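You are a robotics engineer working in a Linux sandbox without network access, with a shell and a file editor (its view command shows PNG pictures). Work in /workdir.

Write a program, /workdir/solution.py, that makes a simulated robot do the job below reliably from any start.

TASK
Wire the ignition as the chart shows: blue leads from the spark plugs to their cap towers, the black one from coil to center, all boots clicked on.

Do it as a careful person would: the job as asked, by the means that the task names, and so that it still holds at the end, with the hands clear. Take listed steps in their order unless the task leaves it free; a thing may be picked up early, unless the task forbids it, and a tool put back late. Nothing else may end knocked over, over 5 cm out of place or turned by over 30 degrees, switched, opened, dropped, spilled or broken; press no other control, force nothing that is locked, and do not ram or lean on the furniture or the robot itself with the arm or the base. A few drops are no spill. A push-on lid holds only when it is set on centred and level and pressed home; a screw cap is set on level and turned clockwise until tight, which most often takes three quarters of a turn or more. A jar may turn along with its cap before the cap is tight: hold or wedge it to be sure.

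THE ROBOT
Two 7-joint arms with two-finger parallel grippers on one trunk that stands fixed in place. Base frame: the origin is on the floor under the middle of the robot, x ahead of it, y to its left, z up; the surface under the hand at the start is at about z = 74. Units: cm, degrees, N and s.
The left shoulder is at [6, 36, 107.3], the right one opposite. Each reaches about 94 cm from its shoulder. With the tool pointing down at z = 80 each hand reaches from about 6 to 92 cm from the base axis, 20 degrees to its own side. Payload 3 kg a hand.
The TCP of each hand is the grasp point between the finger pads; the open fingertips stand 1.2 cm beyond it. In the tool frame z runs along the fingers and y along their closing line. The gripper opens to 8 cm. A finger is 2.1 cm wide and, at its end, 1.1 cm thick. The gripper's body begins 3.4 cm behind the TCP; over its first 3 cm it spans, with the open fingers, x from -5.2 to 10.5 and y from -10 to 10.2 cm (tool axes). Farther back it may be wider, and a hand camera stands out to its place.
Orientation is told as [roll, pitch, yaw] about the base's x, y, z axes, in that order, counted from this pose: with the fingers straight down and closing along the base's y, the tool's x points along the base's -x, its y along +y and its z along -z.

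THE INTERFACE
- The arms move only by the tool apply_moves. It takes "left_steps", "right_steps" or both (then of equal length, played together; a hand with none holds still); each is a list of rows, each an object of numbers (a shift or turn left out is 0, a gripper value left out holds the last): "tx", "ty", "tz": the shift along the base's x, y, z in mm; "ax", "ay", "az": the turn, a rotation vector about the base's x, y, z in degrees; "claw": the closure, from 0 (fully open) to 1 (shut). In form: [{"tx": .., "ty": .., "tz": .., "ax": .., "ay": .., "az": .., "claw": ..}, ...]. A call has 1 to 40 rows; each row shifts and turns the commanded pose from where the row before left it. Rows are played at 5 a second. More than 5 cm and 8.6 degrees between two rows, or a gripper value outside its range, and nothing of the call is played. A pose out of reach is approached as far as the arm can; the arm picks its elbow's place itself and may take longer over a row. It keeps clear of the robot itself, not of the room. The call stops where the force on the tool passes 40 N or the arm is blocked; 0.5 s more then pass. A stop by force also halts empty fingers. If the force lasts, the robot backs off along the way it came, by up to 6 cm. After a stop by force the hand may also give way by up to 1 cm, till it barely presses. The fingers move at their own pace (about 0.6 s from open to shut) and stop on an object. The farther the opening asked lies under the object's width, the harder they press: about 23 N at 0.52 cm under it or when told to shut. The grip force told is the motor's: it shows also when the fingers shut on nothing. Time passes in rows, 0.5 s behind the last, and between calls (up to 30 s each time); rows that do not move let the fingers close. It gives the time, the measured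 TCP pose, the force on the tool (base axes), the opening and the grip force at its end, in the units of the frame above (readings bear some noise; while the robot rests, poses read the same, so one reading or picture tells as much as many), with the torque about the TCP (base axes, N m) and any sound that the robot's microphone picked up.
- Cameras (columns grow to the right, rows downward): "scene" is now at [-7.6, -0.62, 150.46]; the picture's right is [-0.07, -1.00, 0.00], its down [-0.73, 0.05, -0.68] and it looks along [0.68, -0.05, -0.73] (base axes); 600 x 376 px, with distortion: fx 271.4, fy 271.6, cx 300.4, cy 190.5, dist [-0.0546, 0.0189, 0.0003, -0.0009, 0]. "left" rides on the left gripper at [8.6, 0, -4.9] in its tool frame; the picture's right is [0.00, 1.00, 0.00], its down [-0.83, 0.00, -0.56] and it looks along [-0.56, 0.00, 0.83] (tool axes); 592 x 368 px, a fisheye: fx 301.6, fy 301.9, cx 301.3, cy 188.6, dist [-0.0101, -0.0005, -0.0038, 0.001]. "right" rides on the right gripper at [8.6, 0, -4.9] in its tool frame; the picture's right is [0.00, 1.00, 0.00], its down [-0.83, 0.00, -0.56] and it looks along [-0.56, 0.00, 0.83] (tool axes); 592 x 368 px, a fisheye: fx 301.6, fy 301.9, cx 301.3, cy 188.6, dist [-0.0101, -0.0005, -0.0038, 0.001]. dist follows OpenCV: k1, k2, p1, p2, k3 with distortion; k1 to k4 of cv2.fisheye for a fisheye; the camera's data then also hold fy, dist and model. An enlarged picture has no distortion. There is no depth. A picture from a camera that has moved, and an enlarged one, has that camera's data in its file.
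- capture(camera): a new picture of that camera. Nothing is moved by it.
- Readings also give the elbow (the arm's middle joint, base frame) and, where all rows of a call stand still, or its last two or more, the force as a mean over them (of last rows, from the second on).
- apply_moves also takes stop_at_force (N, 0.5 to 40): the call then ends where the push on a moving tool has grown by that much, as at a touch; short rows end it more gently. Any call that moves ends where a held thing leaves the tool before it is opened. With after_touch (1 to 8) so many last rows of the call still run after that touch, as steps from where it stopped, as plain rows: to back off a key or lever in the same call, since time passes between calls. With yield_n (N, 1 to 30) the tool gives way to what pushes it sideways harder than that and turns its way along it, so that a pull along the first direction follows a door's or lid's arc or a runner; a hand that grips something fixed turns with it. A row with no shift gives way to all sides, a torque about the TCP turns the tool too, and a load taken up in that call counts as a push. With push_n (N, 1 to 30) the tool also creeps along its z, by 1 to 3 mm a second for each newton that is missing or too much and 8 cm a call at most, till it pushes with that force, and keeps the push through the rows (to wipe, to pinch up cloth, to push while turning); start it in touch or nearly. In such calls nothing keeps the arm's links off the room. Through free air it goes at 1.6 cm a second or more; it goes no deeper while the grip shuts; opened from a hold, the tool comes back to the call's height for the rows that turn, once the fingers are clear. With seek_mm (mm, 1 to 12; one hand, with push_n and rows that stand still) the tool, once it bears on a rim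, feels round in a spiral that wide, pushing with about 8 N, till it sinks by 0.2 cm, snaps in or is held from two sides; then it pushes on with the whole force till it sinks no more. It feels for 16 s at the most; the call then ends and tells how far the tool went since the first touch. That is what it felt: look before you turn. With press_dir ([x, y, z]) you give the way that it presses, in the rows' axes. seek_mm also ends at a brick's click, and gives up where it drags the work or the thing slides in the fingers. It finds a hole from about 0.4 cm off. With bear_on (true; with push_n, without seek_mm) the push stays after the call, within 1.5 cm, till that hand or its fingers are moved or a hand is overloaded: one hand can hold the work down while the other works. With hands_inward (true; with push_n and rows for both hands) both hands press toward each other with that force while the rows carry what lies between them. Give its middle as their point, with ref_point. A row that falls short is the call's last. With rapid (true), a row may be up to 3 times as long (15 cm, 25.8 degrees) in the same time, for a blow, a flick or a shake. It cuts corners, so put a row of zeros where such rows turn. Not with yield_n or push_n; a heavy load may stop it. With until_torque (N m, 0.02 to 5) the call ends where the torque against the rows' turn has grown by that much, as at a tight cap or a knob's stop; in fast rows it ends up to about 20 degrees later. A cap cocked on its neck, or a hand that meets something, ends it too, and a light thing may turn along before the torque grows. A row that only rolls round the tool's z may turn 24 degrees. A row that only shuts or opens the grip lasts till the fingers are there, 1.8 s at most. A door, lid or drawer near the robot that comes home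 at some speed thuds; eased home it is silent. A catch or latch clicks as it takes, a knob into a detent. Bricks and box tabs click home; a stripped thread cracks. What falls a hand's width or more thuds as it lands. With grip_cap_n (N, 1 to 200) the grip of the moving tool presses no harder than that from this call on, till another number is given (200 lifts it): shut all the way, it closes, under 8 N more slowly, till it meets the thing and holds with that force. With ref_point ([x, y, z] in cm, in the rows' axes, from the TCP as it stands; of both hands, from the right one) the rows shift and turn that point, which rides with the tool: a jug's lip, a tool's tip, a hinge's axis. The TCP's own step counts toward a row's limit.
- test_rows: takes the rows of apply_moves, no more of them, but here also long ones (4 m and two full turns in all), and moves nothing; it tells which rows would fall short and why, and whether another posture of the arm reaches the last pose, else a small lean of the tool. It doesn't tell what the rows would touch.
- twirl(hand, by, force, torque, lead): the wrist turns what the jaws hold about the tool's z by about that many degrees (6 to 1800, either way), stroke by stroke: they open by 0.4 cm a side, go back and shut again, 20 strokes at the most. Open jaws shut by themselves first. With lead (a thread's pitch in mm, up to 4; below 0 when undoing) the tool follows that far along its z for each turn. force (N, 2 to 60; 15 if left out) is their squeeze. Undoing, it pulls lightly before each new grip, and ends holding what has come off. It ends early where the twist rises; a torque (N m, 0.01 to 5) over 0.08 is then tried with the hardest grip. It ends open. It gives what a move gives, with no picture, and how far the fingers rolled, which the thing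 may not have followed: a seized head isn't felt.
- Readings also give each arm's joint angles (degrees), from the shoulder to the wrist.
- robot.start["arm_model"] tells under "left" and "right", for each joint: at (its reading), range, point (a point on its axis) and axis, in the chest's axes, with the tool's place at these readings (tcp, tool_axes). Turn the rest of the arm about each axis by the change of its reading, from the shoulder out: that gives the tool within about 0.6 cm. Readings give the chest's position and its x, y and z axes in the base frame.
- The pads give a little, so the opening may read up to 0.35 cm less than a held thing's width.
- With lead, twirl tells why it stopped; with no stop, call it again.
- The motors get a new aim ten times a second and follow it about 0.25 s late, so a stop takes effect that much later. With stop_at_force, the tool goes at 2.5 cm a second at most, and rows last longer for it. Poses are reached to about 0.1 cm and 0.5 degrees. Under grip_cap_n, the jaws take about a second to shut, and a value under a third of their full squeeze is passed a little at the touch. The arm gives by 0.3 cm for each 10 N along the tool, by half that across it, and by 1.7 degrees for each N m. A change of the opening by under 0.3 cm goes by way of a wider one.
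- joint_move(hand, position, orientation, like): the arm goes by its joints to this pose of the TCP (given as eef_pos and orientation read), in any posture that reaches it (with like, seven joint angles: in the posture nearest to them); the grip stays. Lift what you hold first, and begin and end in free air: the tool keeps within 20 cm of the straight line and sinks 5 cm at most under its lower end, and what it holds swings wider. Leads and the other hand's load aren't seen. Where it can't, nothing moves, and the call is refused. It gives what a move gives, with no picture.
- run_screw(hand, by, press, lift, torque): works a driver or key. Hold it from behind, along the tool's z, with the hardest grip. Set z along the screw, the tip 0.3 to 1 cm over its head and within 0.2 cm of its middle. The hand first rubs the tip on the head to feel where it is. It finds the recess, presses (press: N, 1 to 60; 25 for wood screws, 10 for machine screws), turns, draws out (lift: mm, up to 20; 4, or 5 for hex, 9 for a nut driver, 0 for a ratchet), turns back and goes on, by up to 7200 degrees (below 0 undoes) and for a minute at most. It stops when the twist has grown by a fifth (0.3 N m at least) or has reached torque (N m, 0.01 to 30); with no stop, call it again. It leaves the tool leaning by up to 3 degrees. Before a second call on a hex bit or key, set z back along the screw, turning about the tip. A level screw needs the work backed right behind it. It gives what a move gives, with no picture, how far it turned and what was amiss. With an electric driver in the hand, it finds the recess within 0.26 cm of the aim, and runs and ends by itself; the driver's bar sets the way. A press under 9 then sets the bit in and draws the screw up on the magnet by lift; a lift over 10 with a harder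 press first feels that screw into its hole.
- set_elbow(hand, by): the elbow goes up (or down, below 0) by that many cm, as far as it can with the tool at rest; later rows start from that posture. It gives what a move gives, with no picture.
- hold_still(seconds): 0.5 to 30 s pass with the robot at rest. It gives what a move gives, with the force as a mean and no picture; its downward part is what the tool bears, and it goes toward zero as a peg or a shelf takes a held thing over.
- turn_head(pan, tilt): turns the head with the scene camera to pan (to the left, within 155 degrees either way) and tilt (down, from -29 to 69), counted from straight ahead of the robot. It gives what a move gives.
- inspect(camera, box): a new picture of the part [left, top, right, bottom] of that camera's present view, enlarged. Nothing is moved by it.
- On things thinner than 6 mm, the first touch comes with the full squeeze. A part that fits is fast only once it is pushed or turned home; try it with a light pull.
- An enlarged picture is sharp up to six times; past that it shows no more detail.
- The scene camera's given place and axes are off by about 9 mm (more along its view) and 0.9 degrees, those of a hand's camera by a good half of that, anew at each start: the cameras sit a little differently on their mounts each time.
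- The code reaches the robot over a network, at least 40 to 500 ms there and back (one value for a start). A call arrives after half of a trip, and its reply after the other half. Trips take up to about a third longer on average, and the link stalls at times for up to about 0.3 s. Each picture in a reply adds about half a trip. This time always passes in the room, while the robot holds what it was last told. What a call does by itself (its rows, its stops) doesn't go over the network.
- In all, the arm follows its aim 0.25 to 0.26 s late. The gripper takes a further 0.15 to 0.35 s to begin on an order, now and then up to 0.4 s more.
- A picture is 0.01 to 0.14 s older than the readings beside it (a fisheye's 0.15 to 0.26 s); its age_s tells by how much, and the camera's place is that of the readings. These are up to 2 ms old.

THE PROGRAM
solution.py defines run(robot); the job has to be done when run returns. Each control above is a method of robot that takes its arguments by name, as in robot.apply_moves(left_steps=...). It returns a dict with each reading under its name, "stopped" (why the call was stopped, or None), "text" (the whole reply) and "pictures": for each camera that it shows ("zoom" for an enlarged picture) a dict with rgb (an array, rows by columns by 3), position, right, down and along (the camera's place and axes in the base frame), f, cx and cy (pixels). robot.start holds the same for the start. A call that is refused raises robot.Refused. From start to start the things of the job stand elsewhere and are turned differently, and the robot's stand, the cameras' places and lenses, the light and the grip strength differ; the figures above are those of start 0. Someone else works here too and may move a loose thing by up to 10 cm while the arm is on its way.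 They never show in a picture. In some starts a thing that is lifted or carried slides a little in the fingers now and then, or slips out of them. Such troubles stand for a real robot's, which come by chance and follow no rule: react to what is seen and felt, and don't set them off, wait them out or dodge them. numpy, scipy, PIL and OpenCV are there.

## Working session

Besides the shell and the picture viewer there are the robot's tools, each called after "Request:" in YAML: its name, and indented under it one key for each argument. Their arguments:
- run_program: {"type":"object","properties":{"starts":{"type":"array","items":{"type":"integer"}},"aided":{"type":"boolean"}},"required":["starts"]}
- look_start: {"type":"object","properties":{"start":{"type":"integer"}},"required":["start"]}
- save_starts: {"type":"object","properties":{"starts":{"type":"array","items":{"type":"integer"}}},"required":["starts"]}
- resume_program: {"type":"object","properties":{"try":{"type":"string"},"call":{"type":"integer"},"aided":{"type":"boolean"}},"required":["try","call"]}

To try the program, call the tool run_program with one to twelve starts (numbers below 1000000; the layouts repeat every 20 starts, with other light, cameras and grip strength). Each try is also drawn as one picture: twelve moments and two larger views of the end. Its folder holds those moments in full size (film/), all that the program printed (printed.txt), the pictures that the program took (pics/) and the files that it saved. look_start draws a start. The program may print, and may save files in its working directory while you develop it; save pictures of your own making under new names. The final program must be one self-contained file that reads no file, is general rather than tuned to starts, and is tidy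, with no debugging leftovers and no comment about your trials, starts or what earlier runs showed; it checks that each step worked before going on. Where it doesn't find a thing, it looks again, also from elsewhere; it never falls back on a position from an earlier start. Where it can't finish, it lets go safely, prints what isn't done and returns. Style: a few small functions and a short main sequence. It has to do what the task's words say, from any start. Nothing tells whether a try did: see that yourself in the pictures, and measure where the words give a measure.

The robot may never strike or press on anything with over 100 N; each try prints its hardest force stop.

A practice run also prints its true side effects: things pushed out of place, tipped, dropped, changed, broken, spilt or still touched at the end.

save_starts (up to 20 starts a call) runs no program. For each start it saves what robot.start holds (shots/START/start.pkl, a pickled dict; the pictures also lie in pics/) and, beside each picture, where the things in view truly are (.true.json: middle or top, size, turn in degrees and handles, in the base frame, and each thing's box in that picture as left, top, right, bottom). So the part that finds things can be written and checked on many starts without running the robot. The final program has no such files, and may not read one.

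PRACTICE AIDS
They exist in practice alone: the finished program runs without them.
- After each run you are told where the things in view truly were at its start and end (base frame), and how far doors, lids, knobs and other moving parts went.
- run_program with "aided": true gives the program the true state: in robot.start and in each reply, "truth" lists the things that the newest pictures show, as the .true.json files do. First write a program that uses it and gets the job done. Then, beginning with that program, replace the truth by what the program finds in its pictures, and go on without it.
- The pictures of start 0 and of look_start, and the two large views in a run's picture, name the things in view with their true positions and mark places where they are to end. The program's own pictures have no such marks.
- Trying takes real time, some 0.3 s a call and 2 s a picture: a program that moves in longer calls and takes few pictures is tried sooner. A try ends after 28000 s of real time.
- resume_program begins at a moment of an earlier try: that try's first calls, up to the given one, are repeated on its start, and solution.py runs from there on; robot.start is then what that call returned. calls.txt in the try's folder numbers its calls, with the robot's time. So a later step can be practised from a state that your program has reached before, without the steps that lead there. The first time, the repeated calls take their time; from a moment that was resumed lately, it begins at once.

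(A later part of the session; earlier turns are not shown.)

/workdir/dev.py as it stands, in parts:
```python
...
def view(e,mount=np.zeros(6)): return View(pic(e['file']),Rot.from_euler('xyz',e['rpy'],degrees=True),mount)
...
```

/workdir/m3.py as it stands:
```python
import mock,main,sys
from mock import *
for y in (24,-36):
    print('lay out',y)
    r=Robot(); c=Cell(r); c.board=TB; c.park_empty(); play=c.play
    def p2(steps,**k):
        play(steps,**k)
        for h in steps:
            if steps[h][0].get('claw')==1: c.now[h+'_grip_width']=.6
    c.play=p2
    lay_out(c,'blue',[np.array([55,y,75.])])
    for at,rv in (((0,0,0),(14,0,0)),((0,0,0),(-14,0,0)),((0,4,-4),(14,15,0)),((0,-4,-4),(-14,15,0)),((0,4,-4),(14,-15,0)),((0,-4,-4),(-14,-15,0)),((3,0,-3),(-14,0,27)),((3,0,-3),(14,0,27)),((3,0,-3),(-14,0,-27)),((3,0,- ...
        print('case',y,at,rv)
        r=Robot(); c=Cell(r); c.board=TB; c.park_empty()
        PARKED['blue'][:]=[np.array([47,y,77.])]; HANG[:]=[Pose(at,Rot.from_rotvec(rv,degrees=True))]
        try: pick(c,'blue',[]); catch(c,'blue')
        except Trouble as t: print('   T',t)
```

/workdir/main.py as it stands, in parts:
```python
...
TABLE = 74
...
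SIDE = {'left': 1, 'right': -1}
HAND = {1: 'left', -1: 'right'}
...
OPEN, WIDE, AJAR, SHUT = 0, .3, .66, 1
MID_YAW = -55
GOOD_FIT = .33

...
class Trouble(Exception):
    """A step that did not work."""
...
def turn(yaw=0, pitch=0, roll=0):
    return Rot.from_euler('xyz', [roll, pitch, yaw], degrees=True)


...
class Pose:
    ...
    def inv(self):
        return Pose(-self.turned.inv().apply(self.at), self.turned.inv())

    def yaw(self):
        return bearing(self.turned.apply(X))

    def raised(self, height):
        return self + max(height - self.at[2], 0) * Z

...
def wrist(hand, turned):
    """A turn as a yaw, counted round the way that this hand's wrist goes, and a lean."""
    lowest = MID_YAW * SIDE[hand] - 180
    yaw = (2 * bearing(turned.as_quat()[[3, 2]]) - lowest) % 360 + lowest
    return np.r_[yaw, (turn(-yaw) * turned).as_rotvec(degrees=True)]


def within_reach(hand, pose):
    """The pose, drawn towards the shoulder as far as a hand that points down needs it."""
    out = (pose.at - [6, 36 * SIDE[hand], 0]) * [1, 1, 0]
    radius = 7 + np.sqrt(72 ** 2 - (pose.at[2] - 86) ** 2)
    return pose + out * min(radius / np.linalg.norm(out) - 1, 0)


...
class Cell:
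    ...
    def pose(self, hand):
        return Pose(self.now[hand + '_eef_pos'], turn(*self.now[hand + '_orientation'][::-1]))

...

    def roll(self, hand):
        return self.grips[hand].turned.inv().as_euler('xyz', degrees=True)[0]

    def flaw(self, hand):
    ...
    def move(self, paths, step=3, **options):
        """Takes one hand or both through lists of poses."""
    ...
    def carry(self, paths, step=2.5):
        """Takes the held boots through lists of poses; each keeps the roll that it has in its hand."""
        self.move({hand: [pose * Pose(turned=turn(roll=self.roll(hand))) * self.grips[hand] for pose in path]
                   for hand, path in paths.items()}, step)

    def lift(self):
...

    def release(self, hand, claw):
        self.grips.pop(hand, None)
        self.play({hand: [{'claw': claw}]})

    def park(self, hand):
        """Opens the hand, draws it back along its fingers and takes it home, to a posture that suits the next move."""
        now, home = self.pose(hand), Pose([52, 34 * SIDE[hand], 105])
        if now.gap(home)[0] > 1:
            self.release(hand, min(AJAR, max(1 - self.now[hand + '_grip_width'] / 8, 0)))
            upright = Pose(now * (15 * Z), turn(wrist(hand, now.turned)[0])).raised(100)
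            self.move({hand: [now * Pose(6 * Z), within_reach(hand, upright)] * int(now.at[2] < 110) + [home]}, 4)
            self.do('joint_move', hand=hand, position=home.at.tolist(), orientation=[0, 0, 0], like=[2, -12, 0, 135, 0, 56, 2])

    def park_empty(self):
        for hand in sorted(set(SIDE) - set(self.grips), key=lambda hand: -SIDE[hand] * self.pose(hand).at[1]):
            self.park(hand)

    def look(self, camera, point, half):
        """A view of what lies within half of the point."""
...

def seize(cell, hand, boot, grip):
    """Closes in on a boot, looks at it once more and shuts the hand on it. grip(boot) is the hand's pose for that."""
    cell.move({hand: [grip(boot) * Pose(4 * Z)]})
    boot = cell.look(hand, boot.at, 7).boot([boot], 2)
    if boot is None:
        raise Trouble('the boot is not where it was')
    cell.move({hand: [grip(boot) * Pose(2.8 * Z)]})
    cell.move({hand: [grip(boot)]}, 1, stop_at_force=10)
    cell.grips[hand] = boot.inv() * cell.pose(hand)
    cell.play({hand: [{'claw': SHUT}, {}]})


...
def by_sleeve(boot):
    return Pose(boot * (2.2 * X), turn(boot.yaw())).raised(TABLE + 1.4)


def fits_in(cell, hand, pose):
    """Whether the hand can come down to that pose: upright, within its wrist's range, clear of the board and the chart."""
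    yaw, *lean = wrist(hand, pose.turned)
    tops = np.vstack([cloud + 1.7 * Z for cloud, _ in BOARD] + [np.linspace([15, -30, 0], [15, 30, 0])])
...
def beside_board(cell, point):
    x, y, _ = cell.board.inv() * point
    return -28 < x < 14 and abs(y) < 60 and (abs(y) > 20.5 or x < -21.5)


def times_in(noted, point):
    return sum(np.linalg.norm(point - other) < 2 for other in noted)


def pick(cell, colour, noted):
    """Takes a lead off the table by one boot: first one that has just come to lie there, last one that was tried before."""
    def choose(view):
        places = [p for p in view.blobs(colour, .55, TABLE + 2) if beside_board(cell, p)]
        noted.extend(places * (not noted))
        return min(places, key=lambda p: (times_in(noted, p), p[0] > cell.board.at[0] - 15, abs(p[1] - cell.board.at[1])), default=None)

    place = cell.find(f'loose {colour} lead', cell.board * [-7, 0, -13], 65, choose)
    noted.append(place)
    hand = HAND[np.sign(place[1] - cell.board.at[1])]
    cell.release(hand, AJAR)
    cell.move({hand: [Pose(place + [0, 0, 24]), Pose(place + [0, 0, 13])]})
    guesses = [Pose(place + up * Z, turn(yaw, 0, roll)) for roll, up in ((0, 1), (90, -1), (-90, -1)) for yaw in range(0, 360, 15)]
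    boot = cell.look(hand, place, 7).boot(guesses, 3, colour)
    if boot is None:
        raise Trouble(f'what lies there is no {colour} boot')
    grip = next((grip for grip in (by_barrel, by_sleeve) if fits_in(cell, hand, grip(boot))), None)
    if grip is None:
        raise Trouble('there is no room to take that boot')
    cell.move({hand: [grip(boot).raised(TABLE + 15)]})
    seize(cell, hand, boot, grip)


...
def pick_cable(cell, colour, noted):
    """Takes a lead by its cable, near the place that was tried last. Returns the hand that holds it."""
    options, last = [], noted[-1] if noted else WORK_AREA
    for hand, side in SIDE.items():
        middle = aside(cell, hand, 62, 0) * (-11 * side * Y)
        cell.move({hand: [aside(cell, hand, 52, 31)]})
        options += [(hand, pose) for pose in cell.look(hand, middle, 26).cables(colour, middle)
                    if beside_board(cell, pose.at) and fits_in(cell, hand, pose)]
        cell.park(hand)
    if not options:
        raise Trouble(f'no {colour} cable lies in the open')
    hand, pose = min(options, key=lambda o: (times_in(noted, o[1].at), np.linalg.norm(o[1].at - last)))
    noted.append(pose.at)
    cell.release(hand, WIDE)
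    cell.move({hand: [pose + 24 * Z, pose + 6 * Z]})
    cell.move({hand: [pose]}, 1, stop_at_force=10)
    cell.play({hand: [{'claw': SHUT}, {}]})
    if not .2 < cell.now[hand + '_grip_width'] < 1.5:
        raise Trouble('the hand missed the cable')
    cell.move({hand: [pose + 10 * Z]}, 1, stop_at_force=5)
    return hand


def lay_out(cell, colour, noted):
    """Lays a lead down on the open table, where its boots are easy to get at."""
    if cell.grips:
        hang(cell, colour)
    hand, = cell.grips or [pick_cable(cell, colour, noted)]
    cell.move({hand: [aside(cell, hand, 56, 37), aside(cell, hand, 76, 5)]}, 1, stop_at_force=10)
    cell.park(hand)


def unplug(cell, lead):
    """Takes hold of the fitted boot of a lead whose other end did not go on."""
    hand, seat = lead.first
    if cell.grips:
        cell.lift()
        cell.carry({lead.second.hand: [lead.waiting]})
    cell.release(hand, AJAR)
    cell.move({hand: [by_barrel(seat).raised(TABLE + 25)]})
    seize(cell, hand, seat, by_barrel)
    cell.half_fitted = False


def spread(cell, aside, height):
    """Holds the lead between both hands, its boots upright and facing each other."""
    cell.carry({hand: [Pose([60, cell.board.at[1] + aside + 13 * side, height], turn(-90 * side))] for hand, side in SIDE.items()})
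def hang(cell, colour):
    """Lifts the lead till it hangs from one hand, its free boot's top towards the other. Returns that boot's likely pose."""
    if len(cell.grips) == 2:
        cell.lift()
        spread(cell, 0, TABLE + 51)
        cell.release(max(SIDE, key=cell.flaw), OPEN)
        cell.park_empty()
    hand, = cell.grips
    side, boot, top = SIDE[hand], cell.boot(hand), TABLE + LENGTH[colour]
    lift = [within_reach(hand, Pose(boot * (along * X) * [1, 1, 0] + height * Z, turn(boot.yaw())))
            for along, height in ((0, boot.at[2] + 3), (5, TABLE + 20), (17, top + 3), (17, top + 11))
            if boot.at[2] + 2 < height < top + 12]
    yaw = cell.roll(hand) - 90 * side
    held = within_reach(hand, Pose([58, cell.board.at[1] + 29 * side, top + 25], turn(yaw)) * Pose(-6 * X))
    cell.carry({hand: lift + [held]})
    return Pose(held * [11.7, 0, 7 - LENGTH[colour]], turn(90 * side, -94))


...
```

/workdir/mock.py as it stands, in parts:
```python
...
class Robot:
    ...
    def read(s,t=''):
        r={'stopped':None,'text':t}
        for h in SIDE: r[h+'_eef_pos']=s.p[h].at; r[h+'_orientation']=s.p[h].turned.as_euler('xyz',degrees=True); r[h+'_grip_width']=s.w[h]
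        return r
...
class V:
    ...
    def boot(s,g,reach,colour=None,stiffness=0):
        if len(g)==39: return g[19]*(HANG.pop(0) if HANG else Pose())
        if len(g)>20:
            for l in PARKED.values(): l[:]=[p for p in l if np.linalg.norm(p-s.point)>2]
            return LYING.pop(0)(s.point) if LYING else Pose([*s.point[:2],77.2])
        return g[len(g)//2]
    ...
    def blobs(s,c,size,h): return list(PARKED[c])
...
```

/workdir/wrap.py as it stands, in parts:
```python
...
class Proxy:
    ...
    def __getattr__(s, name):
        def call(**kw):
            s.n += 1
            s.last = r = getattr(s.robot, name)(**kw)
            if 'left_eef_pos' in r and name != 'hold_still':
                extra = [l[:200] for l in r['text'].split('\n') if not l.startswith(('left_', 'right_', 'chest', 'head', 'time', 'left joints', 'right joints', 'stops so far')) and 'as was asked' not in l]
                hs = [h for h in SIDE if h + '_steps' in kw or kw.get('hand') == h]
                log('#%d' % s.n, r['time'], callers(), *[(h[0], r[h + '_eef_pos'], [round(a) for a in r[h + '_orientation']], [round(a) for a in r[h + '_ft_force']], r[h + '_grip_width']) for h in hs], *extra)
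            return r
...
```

```bash
cd /workdir && python3 ev.py 017; for s in 0 3; do echo == $s; awk '/^LEAD coil/{p=1} p' runs/017_start$s/out.txt | grep -n -B14 -A6 "^PRINT coil" | cut -c1-300 | head -60; done
```

```text
0: || 3 || 6 || 5 "lead 5: a pose is out of reach"#181 || 2 || 1 || 4 || le "coil lead: a pose is out of reach"#481 "All seven leads are clicked on."#545
3: || 3 || 6 || 5 || 2 || 1 || 4 || le "coil lead: a pose is out of reach"#482 "All seven leads are clicked on."#546
7: || 3 || 6 "lead 6: a pose is out of reach"#122 || 5 || 2 || 1 || 4 || le "All seven leads are clicked on."#507
== 0
23-#462 756.9 seize<catch ('l', [57.9, -27.97, 106.34], [-179, -82, 90], [0, 0, 0], 5.63)
24-#463 758.4 seize<catch ('l', [57.89, -27.97, 106.35], [-179, -82, 90], [0, 0, 1], 1.76)
25-#464 761.8 spread<catch ('l', [59.96, -1.99, 102.13], [0, -7, -90], [-1, -1, 0], 1.76) ('r', [60.12, -27.94, 101.94], [0, -7, 90], [-1, -1, 0], 1.73)
26-   FIT 467 check_grip<catch right score 0.50 [ 60.08 -27.88 102.55] [-0. -4. 88.] vs guess [ 0.07 -0.03  0.12] [-1.  -3.6 -2.3]  3.1s
27-   FIT 470 check_grip<catch left score 0.48 [ 59.95  -2.03 102.64] [ -1.   6. -90.] vs guess [-0.03 -0.03  0.11] [-0.9  6.5 -0.4]  2.3s
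28-#471 771.5 fit ('l', [69.46, -5.0, 94.22], [0, -7, -110], [0, 1, 0], 1.76) ('r', [69.46, -30.1, 97.13], [0, -7, 110], [0, 0, 0], 1.73)
29-#472 772.2 click_on<fit ('l', [69.47, -4.87, 94.3], [0, -7, -110], [0, 0, -1], 1.76)
30-   FIT 475 check_grip<click_on<fit left score 0.50 [69.48 -4.86 94.83] [  -1.    7. -116.] vs guess [-0.04 -0.03  0.13] [-0.2  7.2 -5.7]  2.4s
31-#476 776.9 click_on<fit ('l', [69.4, -5.06, 91.69], [-2, -14, -104], [-1, 2, 0], 1.76)
32-#477 777.7 click_on<fit ('l', [69.39, -5.03, 91.64], [-2, -14, -104], [1, -1, -1], 1.76)
33-#478 780.0 click_on<fit ('l', [69.49, -5.15, 89.1], [-1, -14, -104], [-5, 2, 16], 1.76) heard: snap
34-#479 781.8 release<click_on<fit ('l', [69.49, -5.15, 89.1], [-1, -14, -104], [0, 1, 0], 2.75)
35-#480 782.6 release<park<fit ('l', [69.49, -5.15, 89.11], [-1, -14, -104], [0, -1, 0], 2.75)
36-#481 787.0 park<fit ('l', [51.85, 34.05, 103.83], [0, 0, 0], [0, 0, 0], 2.75)
37:PRINT coil lead: a pose is out of reach
38-#482 787.7 release<park<park_empty ('l', [51.88, 34.04, 103.84], [0, 0, 0], [-1, 0, 0], 2.75)
39-#483 790.1 park<park_empty ('l', [52.23, 34.14, 105.18], [0, 0, 0], [0, 0, 1], 2.75)
40-#484 791.2 park<park_empty ('l', [52.02, 33.96, 105.05], [0, 0, 0], [0, -2, 0], 2.75)
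41-#485 792.3 unplug ('r', [69.5, -29.91, 97.33], [0, -7, 110], [-1, -1, 0], 1.73)
42-#486 793.1 release<unplug ('l', [52.01, 34.0, 104.97], [0, 0, 0], [0, 0, 0], 2.75)
43-#487 796.7 unplug ('l', [69.49, -5.06, 98.84], [0, -7, -110], [1, 0, 0], 2.75)
== 3
23-#463 905.2 seize<catch ('l', [58.12, -28.5, 105.66], [180, -81, 89], [-1, 1, 1], 5.64)
24-#464 906.9 seize<catch ('l', [58.12, -28.5, 105.67], [177, -81, 92], [0, 1, 0], 1.73)
25-#465 910.3 spread<catch ('l', [59.94, -2.04, 102.06], [0, -7, -90], [0, 0, 0], 1.73) ('r', [59.97, -27.82, 102.04], [0, -8, 90], [0, 0, 0], 1.72)
26-   FIT 468 check_grip<catch right score 0.48 [ 59.94 -27.96 102.47] [-0.  2. 86.] vs guess [-0.09  0.09  0.  ] [-0.3  2.4 -4. ]  2.7s
27-   FIT 471 check_grip<catch left score 0.56 [ 59.94  -1.79 102.71] [  0.   4. -86.] vs guess [-0.3  -0.06  0.14] [0.4 3.7 4.1]  2.9s
28-#472 923.2 fit ('l', [69.54, -4.98, 94.16], [0, -7, -110], [1, 0, 0], 1.73) ('r', [69.49, -30.03, 97.39], [0, -7, 110], [0, -1, 0], 1.72)
29-#473 924.2 click_on<fit ('l', [69.54, -4.95, 94.28], [0, -7, -110], [-1, 0, 1], 1.73)
30-   FIT 476 check_grip<click_on<fit left score 0.57 [69.56 -4.78 94.87] [   1.    5. -105.] vs guess [-0.24 -0.07  0.09] [0.6 4.5 4.7]  2.8s
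31-#477 930.5 click_on<fit ('l', [69.35, -4.95, 91.74], [0, -8, -110], [0, 1, 0], 1.73)
32-#478 931.5 click_on<fit ('l', [69.48, -4.93, 91.7], [0, -8, -110], [-1, -1, 0], 1.73)
33-#479 934.2 click_on<fit ('l', [69.4, -5.25, 89.2], [0, -8, -110], [-5, -3, 16], 1.71) heard: snap
34-#480 936.0 release<click_on<fit ('l', [69.39, -5.25, 89.2], [0, -8, -110], [0, 0, 0], 2.72)
35-#481 937.0 release<park<fit ('l', [69.4, -5.25, 89.21], [0, -8, -110], [0, 0, -1], 2.72)
36-#482 941.7 park<fit ('l', [51.94, 34.53, 103.88], [0, 1, 0], [0, 0, 0], 2.72)
37:PRINT coil lead: a pose is out of reach
38-#483 942.7 release<park<park_empty ('l', [51.95, 34.49, 103.91], [0, 1, 0], [1, 0, 0], 2.72)
39-#484 945.4 park<park_empty ('l', [52.11, 33.91, 105.03], [0, 0, 0], [-1, 0, 1], 2.72)
40-#485 947.0 park<park_empty ('l', [52.01, 33.97, 105.0], [0, 0, 0], [-1, 0, 0], 2.72)
41-#486 948.4 unplug ('r', [69.48, -30.06, 97.3], [0, -7, 110], [0, 0, -1], 1.72)
42-#487 949.5 release<unplug ('l', [52.0, 33.97, 105.0], [0, 0, 0], [0, 0, 0], 2.72)
43-#488 953.3 unplug ('l', [69.62, -4.93, 99.08], [0, -7, -110], [0, 0, 1], 2.72)
```

```bash
cd /workdir && cp main.py main_v20.py && python3 - <<'E'
s=open('main.py').read()
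def rep(a,b):
    global s
    assert s.count(a)==1,(s.count(a),a)
    s=s.replace(a,b)
rep("GOOD_FIT = .33","GOOD_FIT = .4")
rep('''    """The pose, drawn towards the shoulder as far as a hand that points down needs it."""
    out = (pose.at - [6, 36 * SIDE[hand], 0]) * [1, 1, 0]
''','''    """The pose, drawn back from the other arm's side and towards the shoulder as far as a hand that points down needs it."""
    pose += SIDE[hand] * max(-14 - SIDE[hand] * pose.at[1], 0) * Y
    out = (pose.at - [6, 36 * SIDE[hand], 0]) * [1, 1, 0]
''')
rep('''    def roll(self, hand):
        return self.grips[hand].turned.inv().as_euler('xyz', degrees=True)[0]
''','''    def upright(self, hand):
        return turn(wrist(hand, self.pose(hand).turned)[0])

    def roll(self, hand):
        return self.grips[hand].turned.inv().as_euler('xyz', degrees=True)[0]

    def holding(self, hand, boot):
        """The hand's pose for that pose of its boot, which keeps the roll that it has in the fingers."""
        return boot * Pose(turned=turn(roll=self.roll(hand))) * self.grips[hand]
''')
rep('''        """Takes the held boots through lists of poses; each keeps the roll that it has in its hand."""
        self.move({hand: [pose * Pose(turned=turn(roll=self.roll(hand))) * self.grips[hand] for pose in path]
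                   for hand, path in paths.items()}, step)
''','''        """Takes the held boots through lists of poses."""
        self.move({hand: [self.holding(hand, boot) for boot in path] for hand, path in paths.items()}, step)
''')
rep('''    def release(self, hand, claw):
''','''    def draw_up(self, hand, limit):
        """Raises what the hand has just shut on a little, and lets go of it if that takes more than the limit."""
        try:
            self.move({hand: [self.pose(hand) + 3 * Z]}, 1, stop_at_force=limit)
        except Trouble:
            self.release(hand, AJAR)
            raise

    def release(self, hand, claw):
''')
rep('''            upright = Pose(now * (15 * Z), turn(wrist(hand, now.turned)[0])).raised(100)
            self.move({hand: [now * Pose(6 * Z), within_reach(hand, upright)] * int(now.at[2] < 110) + [home]}, 4)
''','''            clear = within_reach(hand, Pose(now * (15 * Z), self.upright(hand)).raised(100))
            self.move({hand: [now * Pose(6 * Z), clear] * int(now.at[2] < 110) + [home]}, 4)
''')
rep('''        for hand in sorted(set(SIDE) - set(self.grips), key=lambda hand: -SIDE[hand] * self.pose(hand).at[1]):
            self.park(hand)
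''','''        """Parks the empty hands. A hand that reaches over to the other side makes way first."""
        for hand in sorted(SIDE, key=lambda hand: SIDE[hand] * self.pose(hand).at[1]):
            if hand in self.grips:
                self.move({hand: [within_reach(hand, self.pose(hand))]})
            else:
                self.park(hand)
''')
rep('''    return Pose(boot * (2.2 * X), turn(boot.yaw())).raised(TABLE + 1.4)
''','''    return Pose(boot * (2.2 * X), turn(boot.yaw())).raised(TABLE + 1.4)


def by_sleeve_reversed(boot):
    return by_sleeve(boot) * Pose(turned=turn(180))
''')
a=s.index('def pick(cell'); b=s.index('    cell.release(hand, AJAR)\n    cell.move({hand: [Pose(place + [0, 0, 24])')
s=s[:a]+'''def choose_boot(cell, colour, noted):
    """Where to try next: first a boot that has just come to lie there, then the outermost, last one that was tried before."""
    views = [cell.look('scene', cell.board * [-7, 32 * side, -13], 28) for side in HAND]
    places = [p for view in views for p in view.blobs(colour, .55, TABLE + 2) if beside_board(cell, p)]
    if not places:
        raise Trouble(f'no loose {colour} boot is to be seen')
    noted.extend(places * (not noted))
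    middle = cell.board.at[1]
    place = min(places, key=lambda p: (times_in(noted, p), p[1] < middle, p[0] / 10 - abs(p[1] - middle)))
    noted.extend([place] * 2)
    return place


def pick(cell, colour, noted):
    """Takes a lead off the table by one boot."""
    place = choose_boot(cell, colour, noted)
    hand = HAND[np.sign(place[1] - cell.board.at[1])]
'''+s[b:]
rep("for grip in (by_barrel, by_sleeve) if","for grip in (by_barrel, by_sleeve, by_sleeve_reversed) if")
rep('''    seize(cell, hand, boot, grip)


def aside''','''    seize(cell, hand, boot, grip)
    cell.draw_up(hand, 15)


def aside''')
rep("np.linalg.norm(o[1].at - last)))","np.linalg.norm(o[1].at - last), abs(o[1].yaw())))")
rep('''    cell.move({hand: [pose + 10 * Z]}, 1, stop_at_force=5)
    return hand
''','''    cell.draw_up(hand, 15)
    over_pegs = [Pose([cell.board.at[0] + 6, pose.at[1], TABLE + height], pose.turned) for height in (20, 37)]
    cell.move({hand: [within_reach(hand, pose) for pose in over_pegs]}, 1, stop_at_force=15)
    return hand
''')
rep('''    if cell.grips:
        hang(cell, colour)
    hand, = cell.grips or [pick_cable(cell, colour, noted)]
    cell.move({hand: [aside(cell, hand, 56, 37), aside(cell, hand, 76, 5)]}, 1, stop_at_force=10)
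''','''    if len(cell.grips) == 2:
        hang(cell, colour)
    hand, = cell.grips or [pick_cable(cell, colour, noted)]
    high = within_reach(hand, Pose(cell.pose(hand).at, cell.upright(hand)).raised(TABLE + 48))
    cell.move({hand: [high, aside(cell, hand, 58, 37), aside(cell, hand, 79, 5)]}, 1, stop_at_force=15)
''')
rep('''    cell.half_fitted = False


def spread''','''    cell.half_fitted = False
    cell.draw_up(hand, 40)


def spread''')
rep('''    lift = [within_reach(hand, Pose(boot * (along * X) * [1, 1, 0] + height * Z, turn(boot.yaw())))
            for along, height in ((0, boot.at[2] + 3), (5, TABLE + 20), (17, top + 3), (17, top + 11))
            if boot.at[2] + 2 < height < top + 12]
''','''    lift = [within_reach(hand, Pose(boot * (along * X) * [1, 1, 0] + [0, outward * side, height], cell.upright(hand)))
            for along, outward, height in ((5, 0, TABLE + 20), (17, 8, top + 3), (17, 8, top + 11)) if height > boot.at[2] + 2]
''')
rep("    cell.carry({hand: lift + [held]})\n","    cell.move({hand: lift + [cell.holding(hand, held)]}, 2.5)\n")
open('main.py','w').write(s)
E
python3 mock.py && python3 m3.py | head -80
```

```text
lead 3 left [55.5 -2.7 83. ] 28 [73.8 -2.5 88.1] 105
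lead 6 right [ 55.5 -16.5  83. ] 8 [73.8 -7.5 88.1] -80
lead 5 left [ 55.5 -11.9  83. ] 28 [69.5  0.  88.1] 105
lead 2 right [55.5  1.9 83. ] -28 [ 69.5 -10.   88.1] -105
lead 1 left [55.5  6.5 83. ] 28 [65.2 -2.5 88.1] 105
lead 4 right [55.5 -7.3 83. ] -27 [65.2 -7.5 88.1] -105
coil lead left [69.5 -5.  90. ] -110 [ 70.5 -19.5  88.8] 180
All seven leads are clicked on.
232 1724
lay out 24
case 24 (0, 0, 0) (14, 0, 0)
case 24 (0, 0, 0) (-14, 0, 0)
case 24 (0, 4, -4) (14, 15, 0)
case 24 (0, -4, -4) (-14, 15, 0)
case 24 (0, 4, -4) (14, -15, 0)
case 24 (0, -4, -4) (-14, -15, 0)
case 24 (3, 0, -3) (-14, 0, 27)
case 24 (3, 0, -3) (14, 0, 27)
case 24 (3, 0, -3) (-14, 0, -27)
case 24 (3, 0, -3) (14, 0, -27)
case 24 (-3, 4, -5) (80, 0, 0)
   ['untwist', 'catch'] left [ 61.4  16.8 136.1] [-170.   -0.   -7.   -0.] err 0.60 margin 26 j4 [   8   29   21   33   -7  125 -146]
case 24 (-3, -4, -5) (-80, 0, 0)
lay out -36
case -36 (0, 0, 0) (14, 0, 0)
case -36 (0, 0, 0) (-14, 0, 0)
case -36 (0, 4, -4) (14, 15, 0)
case -36 (0, -4, -4) (-14, 15, 0)
case -36 (0, 4, -4) (14, -15, 0)
case -36 (0, -4, -4) (-14, -15, 0)
case -36 (3, 0, -3) (-14, 0, 27)
case -36 (3, 0, -3) (14, 0, 27)
case -36 (3, 0, -3) (-14, 0, -27)
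case -36 (3, 0, -3) (14, 0, -27)
case -36 (-3, 4, -5) (80, 0, 0)
case -36 (-3, -4, -5) (-80, 0, 0)
   ['untwist', 'catch'] right [ 63.8 -25.7 136.1] [170.   0.  -7.  -0.] err 0.76 margin 20 j4 [   6   27    5   35    0  124 -158]
```

```bash
cd /workdir && python3 - <<'E'
s=open('main.py').read()
def rep(a,b):
    global s
    assert s.count(a)==1,(s.count(a),a)
    s=s.replace(a,b)
rep('''    def draw_up(self, hand, limit):
        """Raises what the hand has just shut on a little, and lets go of it if that takes more than the limit."""
''','''    def draw_up(self, hand):
        """Raises what the hand has just shut on a little, and lets go of it if it does not come along."""
''')
rep("stop_at_force=limit","stop_at_force=15")
rep("    cell.draw_up(hand, 40)\n","    cell.move({hand: [cell.pose(hand) + 3 * Z]}, 1)\n")
s=s.replace("draw_up(hand, 15)","draw_up(hand)")
open('main.py','w').write(s)
w=open('wrap.py').read()
w=w.replace("r[h + '_grip_width']) for h in hs]","r[h + '_grip_width'], round(r[h + '_grip_force'])) for h in hs]")
open('wrap.py','w').write(w)
E
python3 mock.py | tail -3; (cat main.py wrap.py fault.py; echo "SALT = 1") > solution.py; python3 -c "import solution" && python3 -m pyflakes main.py
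```

```text
coil lead left [69.5 -5.  90. ] -110 [ 70.5 -19.5  88.8] 180
All seven leads are clicked on.
232 1724
python3.13: No module named pyflakes
```

Request:
run_program:
  starts: [12,13,14,15,16,17,18,19,20,21]
  aided: true

```text
start 12: the program ran to its end; ended at 2128 s after 1215 calls; force stops 1, the hardest at 40 N; side effects: none; picture: runs/021_start12/film.png
truly, at the start (base frame, cm): blue spark lead middle [64.0, 16.5, 75.6]; blue lead boot middle [80.4, 16.5, 76.3], turned -180.0 degrees; blue lead boot middle [47.6, 16.5, 76.3], turned 0.0 degrees; blue spark lead middle [64.0, 21.3, 75.6]; blue lead boot middle [80.4, 21.3, 76.3], turned -180.0 degrees; blue lead boot middle [47.6, 21.3, 76.3], turned 0.0 degrees; blue spark lead middle [64.0, 26.1, 75.6]; blue lead boot middle [80.4, 26.1, 76.3], turned -180.0 degrees; blue lead boot middle [47.6, 26.1, 76.3], turned 0.0 degrees; blue spark lead middle [64.0, 30.9, 75.6]; blue lead boot middle [80.4, 30.9, 76.3], turned -180.0 degrees; blue lead boot middle [47.6, 30.9, 76.3], turned 0.0 degrees; blue spark lead middle [64.0, -33.8, 75.6]; blue lead boot middle [80.4, -33.8, 76.3], turned -180.0 degrees; blue lead boot middle [47.6, -33.8, 76.3], turned 0.0 degrees; blue spark lead middle [64.0, -38.6, 75.6]
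truly, at the end (base frame, cm): blue spark lead middle [64.8, -9.8, 85.7]; blue lead boot middle [65.0, -8.1, 87.1], turned -104.0 degrees; blue lead boot middle [56.0, -7.5, 82.0], turned -23.0 degrees; blue spark lead middle [64.8, -1.7, 84.8]; blue lead boot middle [56.1, -11.6, 81.9], turned 30.0 degrees; blue lead boot middle [69.3, 0.6, 87.1], turned 105.0 degrees; blue spark lead middle [68.9, -16.7, 85.4]; blue lead boot middle [56.0, -16.4, 82.1], turned 15.0 degrees; blue lead boot middle [74.0, -8.1, 87.1], turned -77.0 degrees; blue spark lead middle [67.2, 3.6, 84.2]; blue lead boot middle [73.8, -1.9, 87.1], turned 97.0 degrees; blue lead boot middle [56.1, -2.5, 81.9], turned 19.0 degrees; blue spark lead middle [65.2, 7.3, 83.9]; blue lead boot middle [56.1, 6.7, 82.1], turned 15.0 degrees; blue lead boot middle [65.0, -1.9, 87.1], turned 102.0 degrees; blue spark lead middle [63.5, -8.4, 84.4]
All seven leads are clicked on.

start 13: the program ran to its end; ended at 804 s after 432 calls; force stops 0; side effects: none; picture: runs/021_start13/film.png
truly, at the start (base frame, cm): blue spark lead middle [64.0, 16.5, 75.6]; blue lead boot middle [80.4, 16.5, 76.3], turned 180.0 degrees; blue lead boot middle [47.6, 16.5, 76.3], turned 0.0 degrees; blue spark lead middle [64.0, 21.3, 75.6]; blue lead boot middle [80.4, 21.3, 76.3], turned 180.0 degrees; blue lead boot middle [47.6, 21.3, 76.3], turned 0.0 degrees; blue spark lead middle [64.0, 26.1, 75.6]; blue lead boot middle [80.4, 26.1, 76.3], turned 180.0 degrees; blue lead boot middle [47.6, 26.1, 76.3], turned 0.0 degrees; blue spark lead middle [64.0, 30.9, 75.6]; blue lead boot middle [80.4, 30.9, 76.3], turned 180.0 degrees; blue lead boot middle [47.6, 30.9, 76.3], turned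 0.0 degrees; blue spark lead middle [64.0, -33.8, 75.6]; blue lead boot middle [80.4, -33.8, 76.3], turned 180.0 degrees; blue lead boot middle [47.6, -33.8, 76.3], turned 0.0 degrees; blue spark lead middle [64.0, -38.6, 75.6]
truly, at the end (base frame, cm): blue spark lead middle [64.0, 16.5, 75.6]; blue lead boot middle [80.4, 16.5, 76.3], turned 180.0 degrees; blue lead boot middle [47.6, 16.5, 76.3], turned 0.0 degrees; blue spark lead middle [59.5, -14.2, 83.5]; blue lead boot middle [59.9, -8.5, 76.2], turned -133.0 degrees; blue lead boot middle [64.1, -14.0, 76.4], turned -119.0 degrees; blue spark lead middle [69.6, -16.1, 85.4]; blue lead boot middle [73.9, -8.1, 87.2], turned -80.0 degrees; blue lead boot middle [56.1, -16.4, 81.9], turned 8.0 degrees; blue spark lead middle [67.2, 0.3, 85.7]; blue lead boot middle [73.7, -1.9, 87.1], turned 105.0 degrees; blue lead boot middle [56.1, -2.5, 81.9], turned 21.0 degrees; blue spark lead middle [64.0, -33.8, 75.6]; blue lead boot middle [80.4, -33.8, 76.3], turned 180.0 degrees; blue lead boot middle [47.6, -33.8, 76.3], turned 0.0 degrees; blue spark lead middle [64.0, -38.6, 75.6]
Not done: lead 5, lead 2, lead 1, lead 4, coil lead

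start 14: the program ran to its end; ended at 2402 s after 1252 calls; force stops 0; side effects: spark lead a on the floor; spark lead b on the floor; picture: runs/021_start14/film.png
truly, at the start (base frame, cm): blue spark lead middle [64.0, 16.5, 75.6]; blue lead boot middle [80.4, 16.5, 76.3], turned 180.0 degrees; blue lead boot middle [47.6, 16.5, 76.3], turned 0.0 degrees; blue spark lead middle [64.0, 21.3, 75.6]; blue lead boot middle [80.4, 21.3, 76.3], turned 180.0 degrees; blue lead boot middle [47.6, 21.3, 76.3], turned 0.0 degrees; blue spark lead middle [64.0, 26.1, 75.6]; blue lead boot middle [80.4, 26.1, 76.3], turned 180.0 degrees; blue lead boot middle [47.6, 26.1, 76.3], turned 0.0 degrees; blue spark lead middle [64.0, 30.9, 75.6]; blue lead boot middle [80.4, 30.9, 76.3], turned 180.0 degrees; blue lead boot middle [47.6, 30.9, 76.3], turned 0.0 degrees; blue spark lead middle [64.0, -33.8, 75.6]; blue lead boot middle [80.4, -33.8, 76.3], turned 180.0 degrees; blue lead boot middle [47.6, -33.8, 76.3], turned 0.0 degrees; blue spark lead middle [64.0, -38.6, 75.6]
truly, at the end (base frame, cm): blue spark lead middle [54.8, 74.7, 0.4]; blue lead boot middle [62.8, 82.0, 0.9], turned -118.0 degrees; blue spark lead middle [64.3, -1.8, 85.6]; blue lead boot middle [56.0, -11.6, 82.0], turned 26.0 degrees; blue lead boot middle [69.2, 0.5, 87.3], turned 119.0 degrees; blue spark lead middle [69.1, -16.7, 85.3]; blue lead boot middle [56.1, -16.4, 81.9], turned 9.0 degrees; blue lead boot middle [73.9, -8.1, 87.1], turned -79.0 degrees; blue spark lead middle [67.2, 0.7, 84.8]; blue lead boot middle [56.1, -2.6, 82.0], turned 16.0 degrees; blue lead boot middle [73.7, -1.9, 87.1], turned 100.0 degrees; blue spark lead middle [66.0,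 5.3, 85.7]; blue lead boot middle [56.1, 6.7, 82.0], turned 19.0 degrees; blue lead boot middle [65.0, -1.9, 87.1], turned 105.0 degrees; blue spark lead middle [63.3, -8.1, 84.9]; blue lead boot middle [69.3, -10.6, 87.2], turned -107.0 degrees
Not done: lead 4, coil lead

start 15: the program ran to its end; ended at 2068 s after 1050 calls; force stops 0; side effects: none; picture: runs/021_start15/film.png
truly, at the start (base frame, cm): blue spark lead middle [64.0, 16.5, 75.6]; blue lead boot middle [80.4, 16.5, 76.3], turned 180.0 degrees; blue lead boot middle [47.6, 16.5, 76.3], turned 0.0 degrees; blue spark lead middle [64.0, 21.3, 75.6]; blue lead boot middle [80.4, 21.3, 76.3], turned 180.0 degrees; blue lead boot middle [47.6, 21.3, 76.3], turned 0.0 degrees; blue spark lead middle [64.0, 26.1, 75.6]; blue lead boot middle [80.4, 26.1, 76.3], turned 180.0 degrees; blue lead boot middle [47.6, 26.1, 76.3], turned 0.0 degrees; blue spark lead middle [64.0, 30.9, 75.6]; blue lead boot middle [80.4, 30.9, 76.3], turned 180.0 degrees; blue lead boot middle [47.6, 30.9, 76.3], turned 0.0 degrees; blue spark lead middle [64.0, -33.8, 75.6]; blue lead boot middle [80.4, -33.8, 76.3], turned 180.0 degrees; blue lead boot middle [47.6, -33.8, 76.3], turned 0.0 degrees; blue spark lead middle [64.0, -38.6, 75.6]
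truly, at the end (base frame, cm): blue spark lead middle [63.9, -8.6, 85.1]; blue lead boot middle [56.0, 1.7, 82.0], turned -21.0 degrees; blue lead boot middle [69.3, -10.6, 87.1], turned -105.0 degrees; blue spark lead middle [63.9, -1.5, 84.9]; blue lead boot middle [69.3, 0.6, 87.1], turned 105.0 degrees; blue lead boot middle [56.0, -11.6, 82.0], turned 26.0 degrees; blue spark lead middle [67.3, 3.5, 84.3]; blue lead boot middle [73.8, -1.9, 87.1], turned 96.0 degrees; blue lead boot middle [56.1, -2.5, 81.9], turned 21.0 degrees; blue spark lead middle [69.8, -15.9, 84.9]; blue lead boot middle [56.1, -16.4, 81.9], turned 9.0 degrees; blue lead boot middle [73.9, -8.1, 87.1], turned -80.0 degrees; blue spark lead middle [61.1, -12.5, 85.0]; blue lead boot middle [56.0, -7.5, 82.0], turned -19.0 degrees; blue lead boot middle [65.0, -8.1, 87.2], turned -105.0 degrees; blue spark lead middle [65.1, 8.0, 83.8]
All seven leads are clicked on.

start 16: the program ran to its end; ended at 1502 s after 819 calls; force stops 0; side effects: none; picture: runs/021_start16/film.png
truly, at the start (base frame, cm): blue spark lead middle [64.0, 16.5, 75.6]; blue lead boot middle [80.4, 16.5, 76.3], turned 180.0 degrees; blue lead boot middle [47.6, 16.5, 76.3], turned 0.0 degrees; blue spark lead middle [64.0, 21.3, 75.6]; blue lead boot middle [80.4, 21.3, 76.3], turned 180.0 degrees; blue lead boot middle [47.6, 21.3, 76.3], turned 0.0 degrees; blue spark lead middle [64.0, 26.1, 75.6]; blue lead boot middle [80.4, 26.1, 76.3], turned 180.0 degrees; blue lead boot middle [47.6, 26.1, 76.3], turned 0.0 degrees; blue spark lead middle [64.0, 30.9, 75.6]; blue lead boot middle [80.4, 30.9, 76.3], turned 180.0 degrees; blue lead boot middle [47.6, 30.9, 76.3], turned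 0.0 degrees; blue spark lead middle [64.0, -33.8, 75.6]; blue lead boot middle [80.4, -33.8, 76.3], turned 180.0 degrees; blue lead boot middle [47.6, -33.8, 76.3], turned 0.0 degrees; blue spark lead middle [64.0, -38.6, 75.6]
truly, at the end (base frame, cm): blue spark lead middle [63.5, -8.5, 84.6]; blue lead boot middle [56.0, 1.6, 82.0], turned -25.0 degrees; blue lead boot middle [69.4, -10.7, 87.1], turned -100.0 degrees; blue spark lead middle [63.5, -1.3, 85.3]; blue lead boot middle [69.3, 0.6, 87.2], turned 106.0 degrees; blue lead boot middle [56.0, -11.6, 82.0], turned 27.0 degrees; blue spark lead middle [68.9, -17.0, 85.1]; blue lead boot middle [56.1, -16.4, 81.9], turned 10.0 degrees; blue lead boot middle [73.9, -8.1, 87.1], turned -80.0 degrees; blue spark lead middle [66.8, 3.2, 86.0]; blue lead boot middle [56.1, -2.5, 81.9], turned 22.0 degrees; blue lead boot middle [73.7, -1.9, 87.2], turned 101.0 degrees; blue spark lead middle [63.9, 0.4, 86.4]; blue lead boot middle [65.9, 12.5, 80.2], turned -87.0 degrees; blue lead boot middle [58.0, -13.0, 83.4], turned 60.0 degrees; blue spark lead middle [63.8, 8.2, 86.9]
Not done: lead 4, coil lead

start 17: the program ran to its end; ended at 1821 s after 1006 calls; force stops 1, the hardest at 40 N; side effects: none; picture: runs/021_start17/film.png
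truly, at the start (base frame, cm): blue spark lead middle [64.0, 16.5, 75.6]; blue lead boot middle [80.4, 16.5, 76.3], turned 180.0 degrees; blue lead boot middle [47.6, 16.5, 76.3], turned 0.0 degrees; blue spark lead middle [64.0, 21.3, 75.6]; blue lead boot middle [80.4, 21.3, 76.3], turned 180.0 degrees; blue lead boot middle [47.6, 21.3, 76.3], turned 0.0 degrees; blue spark lead middle [64.0, 26.1, 75.6]; blue lead boot middle [80.4, 26.1, 76.3], turned 180.0 degrees; blue lead boot middle [47.6, 26.1, 76.3], turned 0.0 degrees; blue spark lead middle [64.0, 30.9, 75.6]; blue lead boot middle [80.4, 30.9, 76.3], turned 180.0 degrees; blue lead boot middle [47.6, 30.9, 76.3], turned 0.0 degrees; blue spark lead middle [64.0, -33.8, 75.6]; blue lead boot middle [80.4, -33.8, 76.3], turned 180.0 degrees; blue lead boot middle [47.6, -33.8, 76.3], turned 0.0 degrees; blue spark lead middle [64.0, -38.6, 75.6]
truly, at the end (base frame, cm): blue spark lead middle [64.1, -1.7, 85.1]; blue lead boot middle [69.3, 0.6, 87.1], turned 105.0 degrees; blue lead boot middle [56.0, -11.6, 81.9], turned 26.0 degrees; blue spark lead middle [63.7, -8.9, 84.8]; blue lead boot middle [56.0, 1.6, 81.9], turned -25.0 degrees; blue lead boot middle [69.3, -10.7, 87.1], turned -106.0 degrees; blue spark lead middle [67.0, 0.8, 85.5]; blue lead boot middle [73.8, -1.9, 87.2], turned 99.0 degrees; blue lead boot middle [56.1, -2.5, 81.9], turned 19.0 degrees; blue spark lead middle [69.8, -15.2, 82.8]; blue lead boot middle [56.1, -16.4, 81.9], turned 9.0 degrees; blue lead boot middle [73.9, -8.1, 87.1], turned -80.0 degrees; blue spark lead middle [62.0, -14.0, 84.8]; blue lead boot middle [65.0, -8.1, 87.1], turned -104.0 degrees; blue lead boot middle [56.0, -7.5, 82.0], turned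 -24.0 degrees; blue spark lead middle [64.7, 7.5, 83.0]
All seven leads are clicked on.

start 18: the program ran to its end; ended at 1778 s after 1029 calls; force stops 1, the hardest at 40 N; side effects: none; picture: runs/021_start18/film.png
truly, at the start (base frame, cm): blue spark lead middle [64.0, 16.5, 75.6]; blue lead boot middle [80.4, 16.5, 76.3], turned -180.0 degrees; blue lead boot middle [47.6, 16.5, 76.3], turned 0.0 degrees; blue spark lead middle [64.0, 21.3, 75.6]; blue lead boot middle [80.4, 21.3, 76.3], turned -180.0 degrees; blue lead boot middle [47.6, 21.3, 76.3], turned 0.0 degrees; blue spark lead middle [64.0, 26.1, 75.6]; blue lead boot middle [80.4, 26.1, 76.3], turned -180.0 degrees; blue lead boot middle [47.6, 26.1, 76.3], turned 0.0 degrees; blue spark lead middle [64.0, 30.9, 75.6]; blue lead boot middle [80.4, 30.9, 76.3], turned -180.0 degrees; blue lead boot middle [47.6, 30.9, 76.3], turned 0.0 degrees; blue spark lead middle [64.0, -33.8, 75.6]; blue lead boot middle [80.4, -33.8, 76.3], turned -180.0 degrees; blue lead boot middle [47.6, -33.8, 76.3], turned 0.0 degrees; blue spark lead middle [64.0, -38.6, 75.6]
truly, at the end (base frame, cm): blue spark lead middle [63.3, -8.9, 84.3]; blue lead boot middle [56.0, 1.7, 82.0], turned -22.0 degrees; blue lead boot middle [69.3, -10.7, 87.1], turned -105.0 degrees; blue spark lead middle [63.6, -1.3, 83.7]; blue lead boot middle [56.0, -11.6, 81.9], turned 29.0 degrees; blue lead boot middle [69.3, 0.6, 87.1], turned 106.0 degrees; blue spark lead middle [69.0, -17.0, 85.1]; blue lead boot middle [73.9, -8.1, 87.2], turned -81.0 degrees; blue lead boot middle [56.1, -16.4, 81.9], turned 8.0 degrees; blue spark lead middle [67.6, 3.4, 83.7]; blue lead boot middle [73.8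, -1.9, 87.1], turned 93.0 degrees; blue lead boot middle [56.1, -2.5, 81.9], turned 22.0 degrees; blue spark lead middle [63.7, -9.4, 85.7]; blue lead boot middle [65.0, -8.1, 87.1], turned -106.0 degrees; blue lead boot middle [56.0, -7.5, 82.0], turned -20.0 degrees; blue spark lead middle [64.3, 4.1, 85.0]
Not done: coil lead

start 19: the program ran to its end; ended at 1641 s after 853 calls; force stops 1, the hardest at 40 N; side effects: none; picture: runs/021_start19/film.png
truly, at the start (base frame, cm): blue spark lead middle [64.0, 16.5, 75.6]; blue lead boot middle [80.4, 16.5, 76.3], turned 180.0 degrees; blue lead boot middle [47.6, 16.5, 76.3], turned 0.0 degrees; blue spark lead middle [64.0, 21.3, 75.6]; blue lead boot middle [80.4, 21.3, 76.3], turned 180.0 degrees; blue lead boot middle [47.6, 21.3, 76.3], turned 0.0 degrees; blue spark lead middle [64.0, 26.1, 75.6]; blue lead boot middle [80.4, 26.1, 76.3], turned 180.0 degrees; blue lead boot middle [47.6, 26.1, 76.3], turned 0.0 degrees; blue spark lead middle [64.0, 30.9, 75.6]; blue lead boot middle [80.4, 30.9, 76.3], turned 180.0 degrees; blue lead boot middle [47.6, 30.9, 76.3], turned 0.0 degrees; blue spark lead middle [64.0, -33.8, 75.6]; blue lead boot middle [80.4, -33.8, 76.3], turned 180.0 degrees; blue lead boot middle [47.6, -33.8, 76.3], turned 0.0 degrees; blue spark lead middle [64.0, -38.6, 75.6]
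truly, at the end (base frame, cm): blue spark lead middle [63.8, -8.4, 85.0]; blue lead boot middle [56.0, 1.7, 82.0], turned -20.0 degrees; blue lead boot middle [69.3, -10.6, 87.2], turned -106.0 degrees; blue spark lead middle [64.3, -1.6, 84.6]; blue lead boot middle [69.3, 0.6, 87.1], turned 105.0 degrees; blue lead boot middle [56.0, -11.7, 81.9], turned 25.0 degrees; blue spark lead middle [69.4, -15.9, 84.6]; blue lead boot middle [56.1, -16.4, 81.9], turned 8.0 degrees; blue lead boot middle [74.0, -8.2, 87.1], turned -79.0 degrees; blue spark lead middle [67.4, 0.2, 85.3]; blue lead boot middle [73.8, -1.9, 87.1], turned 99.0 degrees; blue lead boot middle [56.0, -2.5, 82.0], turned 21.0 degrees; blue spark lead middle [60.6, -12.5, 85.4]; blue lead boot middle [56.0, -7.5, 82.0], turned -22.0 degrees; blue lead boot middle [65.0, -8.1, 87.1], turned -105.0 degrees; blue spark lead middle [64.7, 4.3, 85.2]
All seven leads are clicked on.

start 20: the program ran to its end; ended at 1730 s after 849 calls; force stops 0; side effects: none; picture: runs/021_start20/film.png
truly, at the start (base frame, cm): blue spark lead middle [64.0, 16.5, 75.6]; blue lead boot middle [80.4, 16.5, 76.3], turned 180.0 degrees; blue lead boot middle [47.6, 16.5, 76.3], turned 0.0 degrees; blue spark lead middle [64.0, 21.3, 75.6]; blue lead boot middle [80.4, 21.3, 76.3], turned 180.0 degrees; blue lead boot middle [47.6, 21.3, 76.3], turned 0.0 degrees; blue spark lead middle [64.0, 26.1, 75.6]; blue lead boot middle [80.4, 26.1, 76.3], turned 180.0 degrees; blue lead boot middle [47.6, 26.1, 76.3], turned 0.0 degrees; blue spark lead middle [64.0, 30.9, 75.6]; blue lead boot middle [80.4, 30.9, 76.3], turned 180.0 degrees; blue lead boot middle [47.6, 30.9, 76.3], turned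 0.0 degrees; blue spark lead middle [64.0, -33.8, 75.6]; blue lead boot middle [80.4, -33.8, 76.3], turned 180.0 degrees; blue lead boot middle [47.6, -33.8, 76.3], turned 0.0 degrees; blue spark lead middle [64.0, -38.6, 75.6]
truly, at the end (base frame, cm): blue spark lead middle [63.6, -8.4, 84.7]; blue lead boot middle [56.0, 1.6, 82.0], turned -21.0 degrees; blue lead boot middle [69.3, -10.6, 87.1], turned -105.0 degrees; blue spark lead middle [63.3, -1.4, 84.2]; blue lead boot middle [69.3, 0.6, 87.1], turned 106.0 degrees; blue lead boot middle [56.0, -11.6, 81.9], turned 27.0 degrees; blue spark lead middle [69.2, -15.2, 82.3]; blue lead boot middle [73.9, -8.1, 87.2], turned -81.0 degrees; blue lead boot middle [56.1, -16.4, 81.9], turned 12.0 degrees; blue spark lead middle [67.1, 0.9, 85.0]; blue lead boot middle [56.1, -2.6, 82.0], turned 14.0 degrees; blue lead boot middle [73.8, -1.9, 87.1], turned 97.0 degrees; blue spark lead middle [61.3, -13.9, 85.3]; blue lead boot middle [65.0, -8.1, 87.1], turned -105.0 degrees; blue lead boot middle [56.0, -7.5, 82.0], turned -23.0 degrees; blue spark lead middle [62.2, 6.8, 86.1]
All seven leads are clicked on.

start 21: the program ran to its end; ended at 1907 s after 939 calls; force stops 0; side effects: none; picture: runs/021_start21/film.png
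truly, at the start (base frame, cm): blue spark lead middle [64.0, 16.5, 75.6]; blue lead boot middle [80.4, 16.5, 76.3], turned -180.0 degrees; blue lead boot middle [47.6, 16.5, 76.3], turned 0.0 degrees; blue spark lead middle [64.0, 21.3, 75.6]; blue lead boot middle [80.4, 21.3, 76.3], turned -180.0 degrees; blue lead boot middle [47.6, 21.3, 76.3], turned 0.0 degrees; blue spark lead middle [64.0, 26.1, 75.6]; blue lead boot middle [80.4, 26.1, 76.3], turned -180.0 degrees; blue lead boot middle [47.6, 26.1, 76.3], turned 0.0 degrees; blue spark lead middle [64.0, 30.9, 75.6]; blue lead boot middle [80.4, 30.9, 76.3], turned -180.0 degrees; blue lead boot middle [47.6, 30.9, 76.3], turned 0.0 degrees; blue spark lead middle [64.0, -33.8, 75.6]; blue lead boot middle [80.4, -33.8, 76.3], turned -180.0 degrees; blue lead boot middle [47.6, -33.8, 76.3], turned 0.0 degrees; blue spark lead middle [64.0, -38.6, 75.6]
truly, at the end (base frame, cm): blue spark lead middle [63.5, -8.8, 84.2]; blue lead boot middle [69.4, -10.6, 87.2], turned -107.0 degrees; blue lead boot middle [56.0, 1.7, 82.1], turned -22.0 degrees; blue spark lead middle [63.6, -0.8, 83.8]; blue lead boot middle [69.4, 0.6, 87.1], turned 99.0 degrees; blue lead boot middle [56.0, -11.5, 81.9], turned 34.0 degrees; blue spark lead middle [69.8, -16.0, 85.0]; blue lead boot middle [56.1, -16.4, 81.9], turned 9.0 degrees; blue lead boot middle [73.9, -8.1, 87.1], turned -81.0 degrees; blue spark lead middle [68.2, 3.0, 83.7]; blue lead boot middle [73.8, -1.9, 87.2], turned 96.0 degrees; blue lead boot middle [56.1, -2.4, 81.9], turned 21.0 degrees; blue spark lead middle [64.0, -10.6, 85.9]; blue lead boot middle [56.0, -7.6, 81.9], turned -26.0 degrees; blue lead boot middle [65.0, -8.1, 87.2], turned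 -106.0 degrees; blue spark lead middle [65.5, 7.3, 83.8]
All seven leads are clicked on.
```

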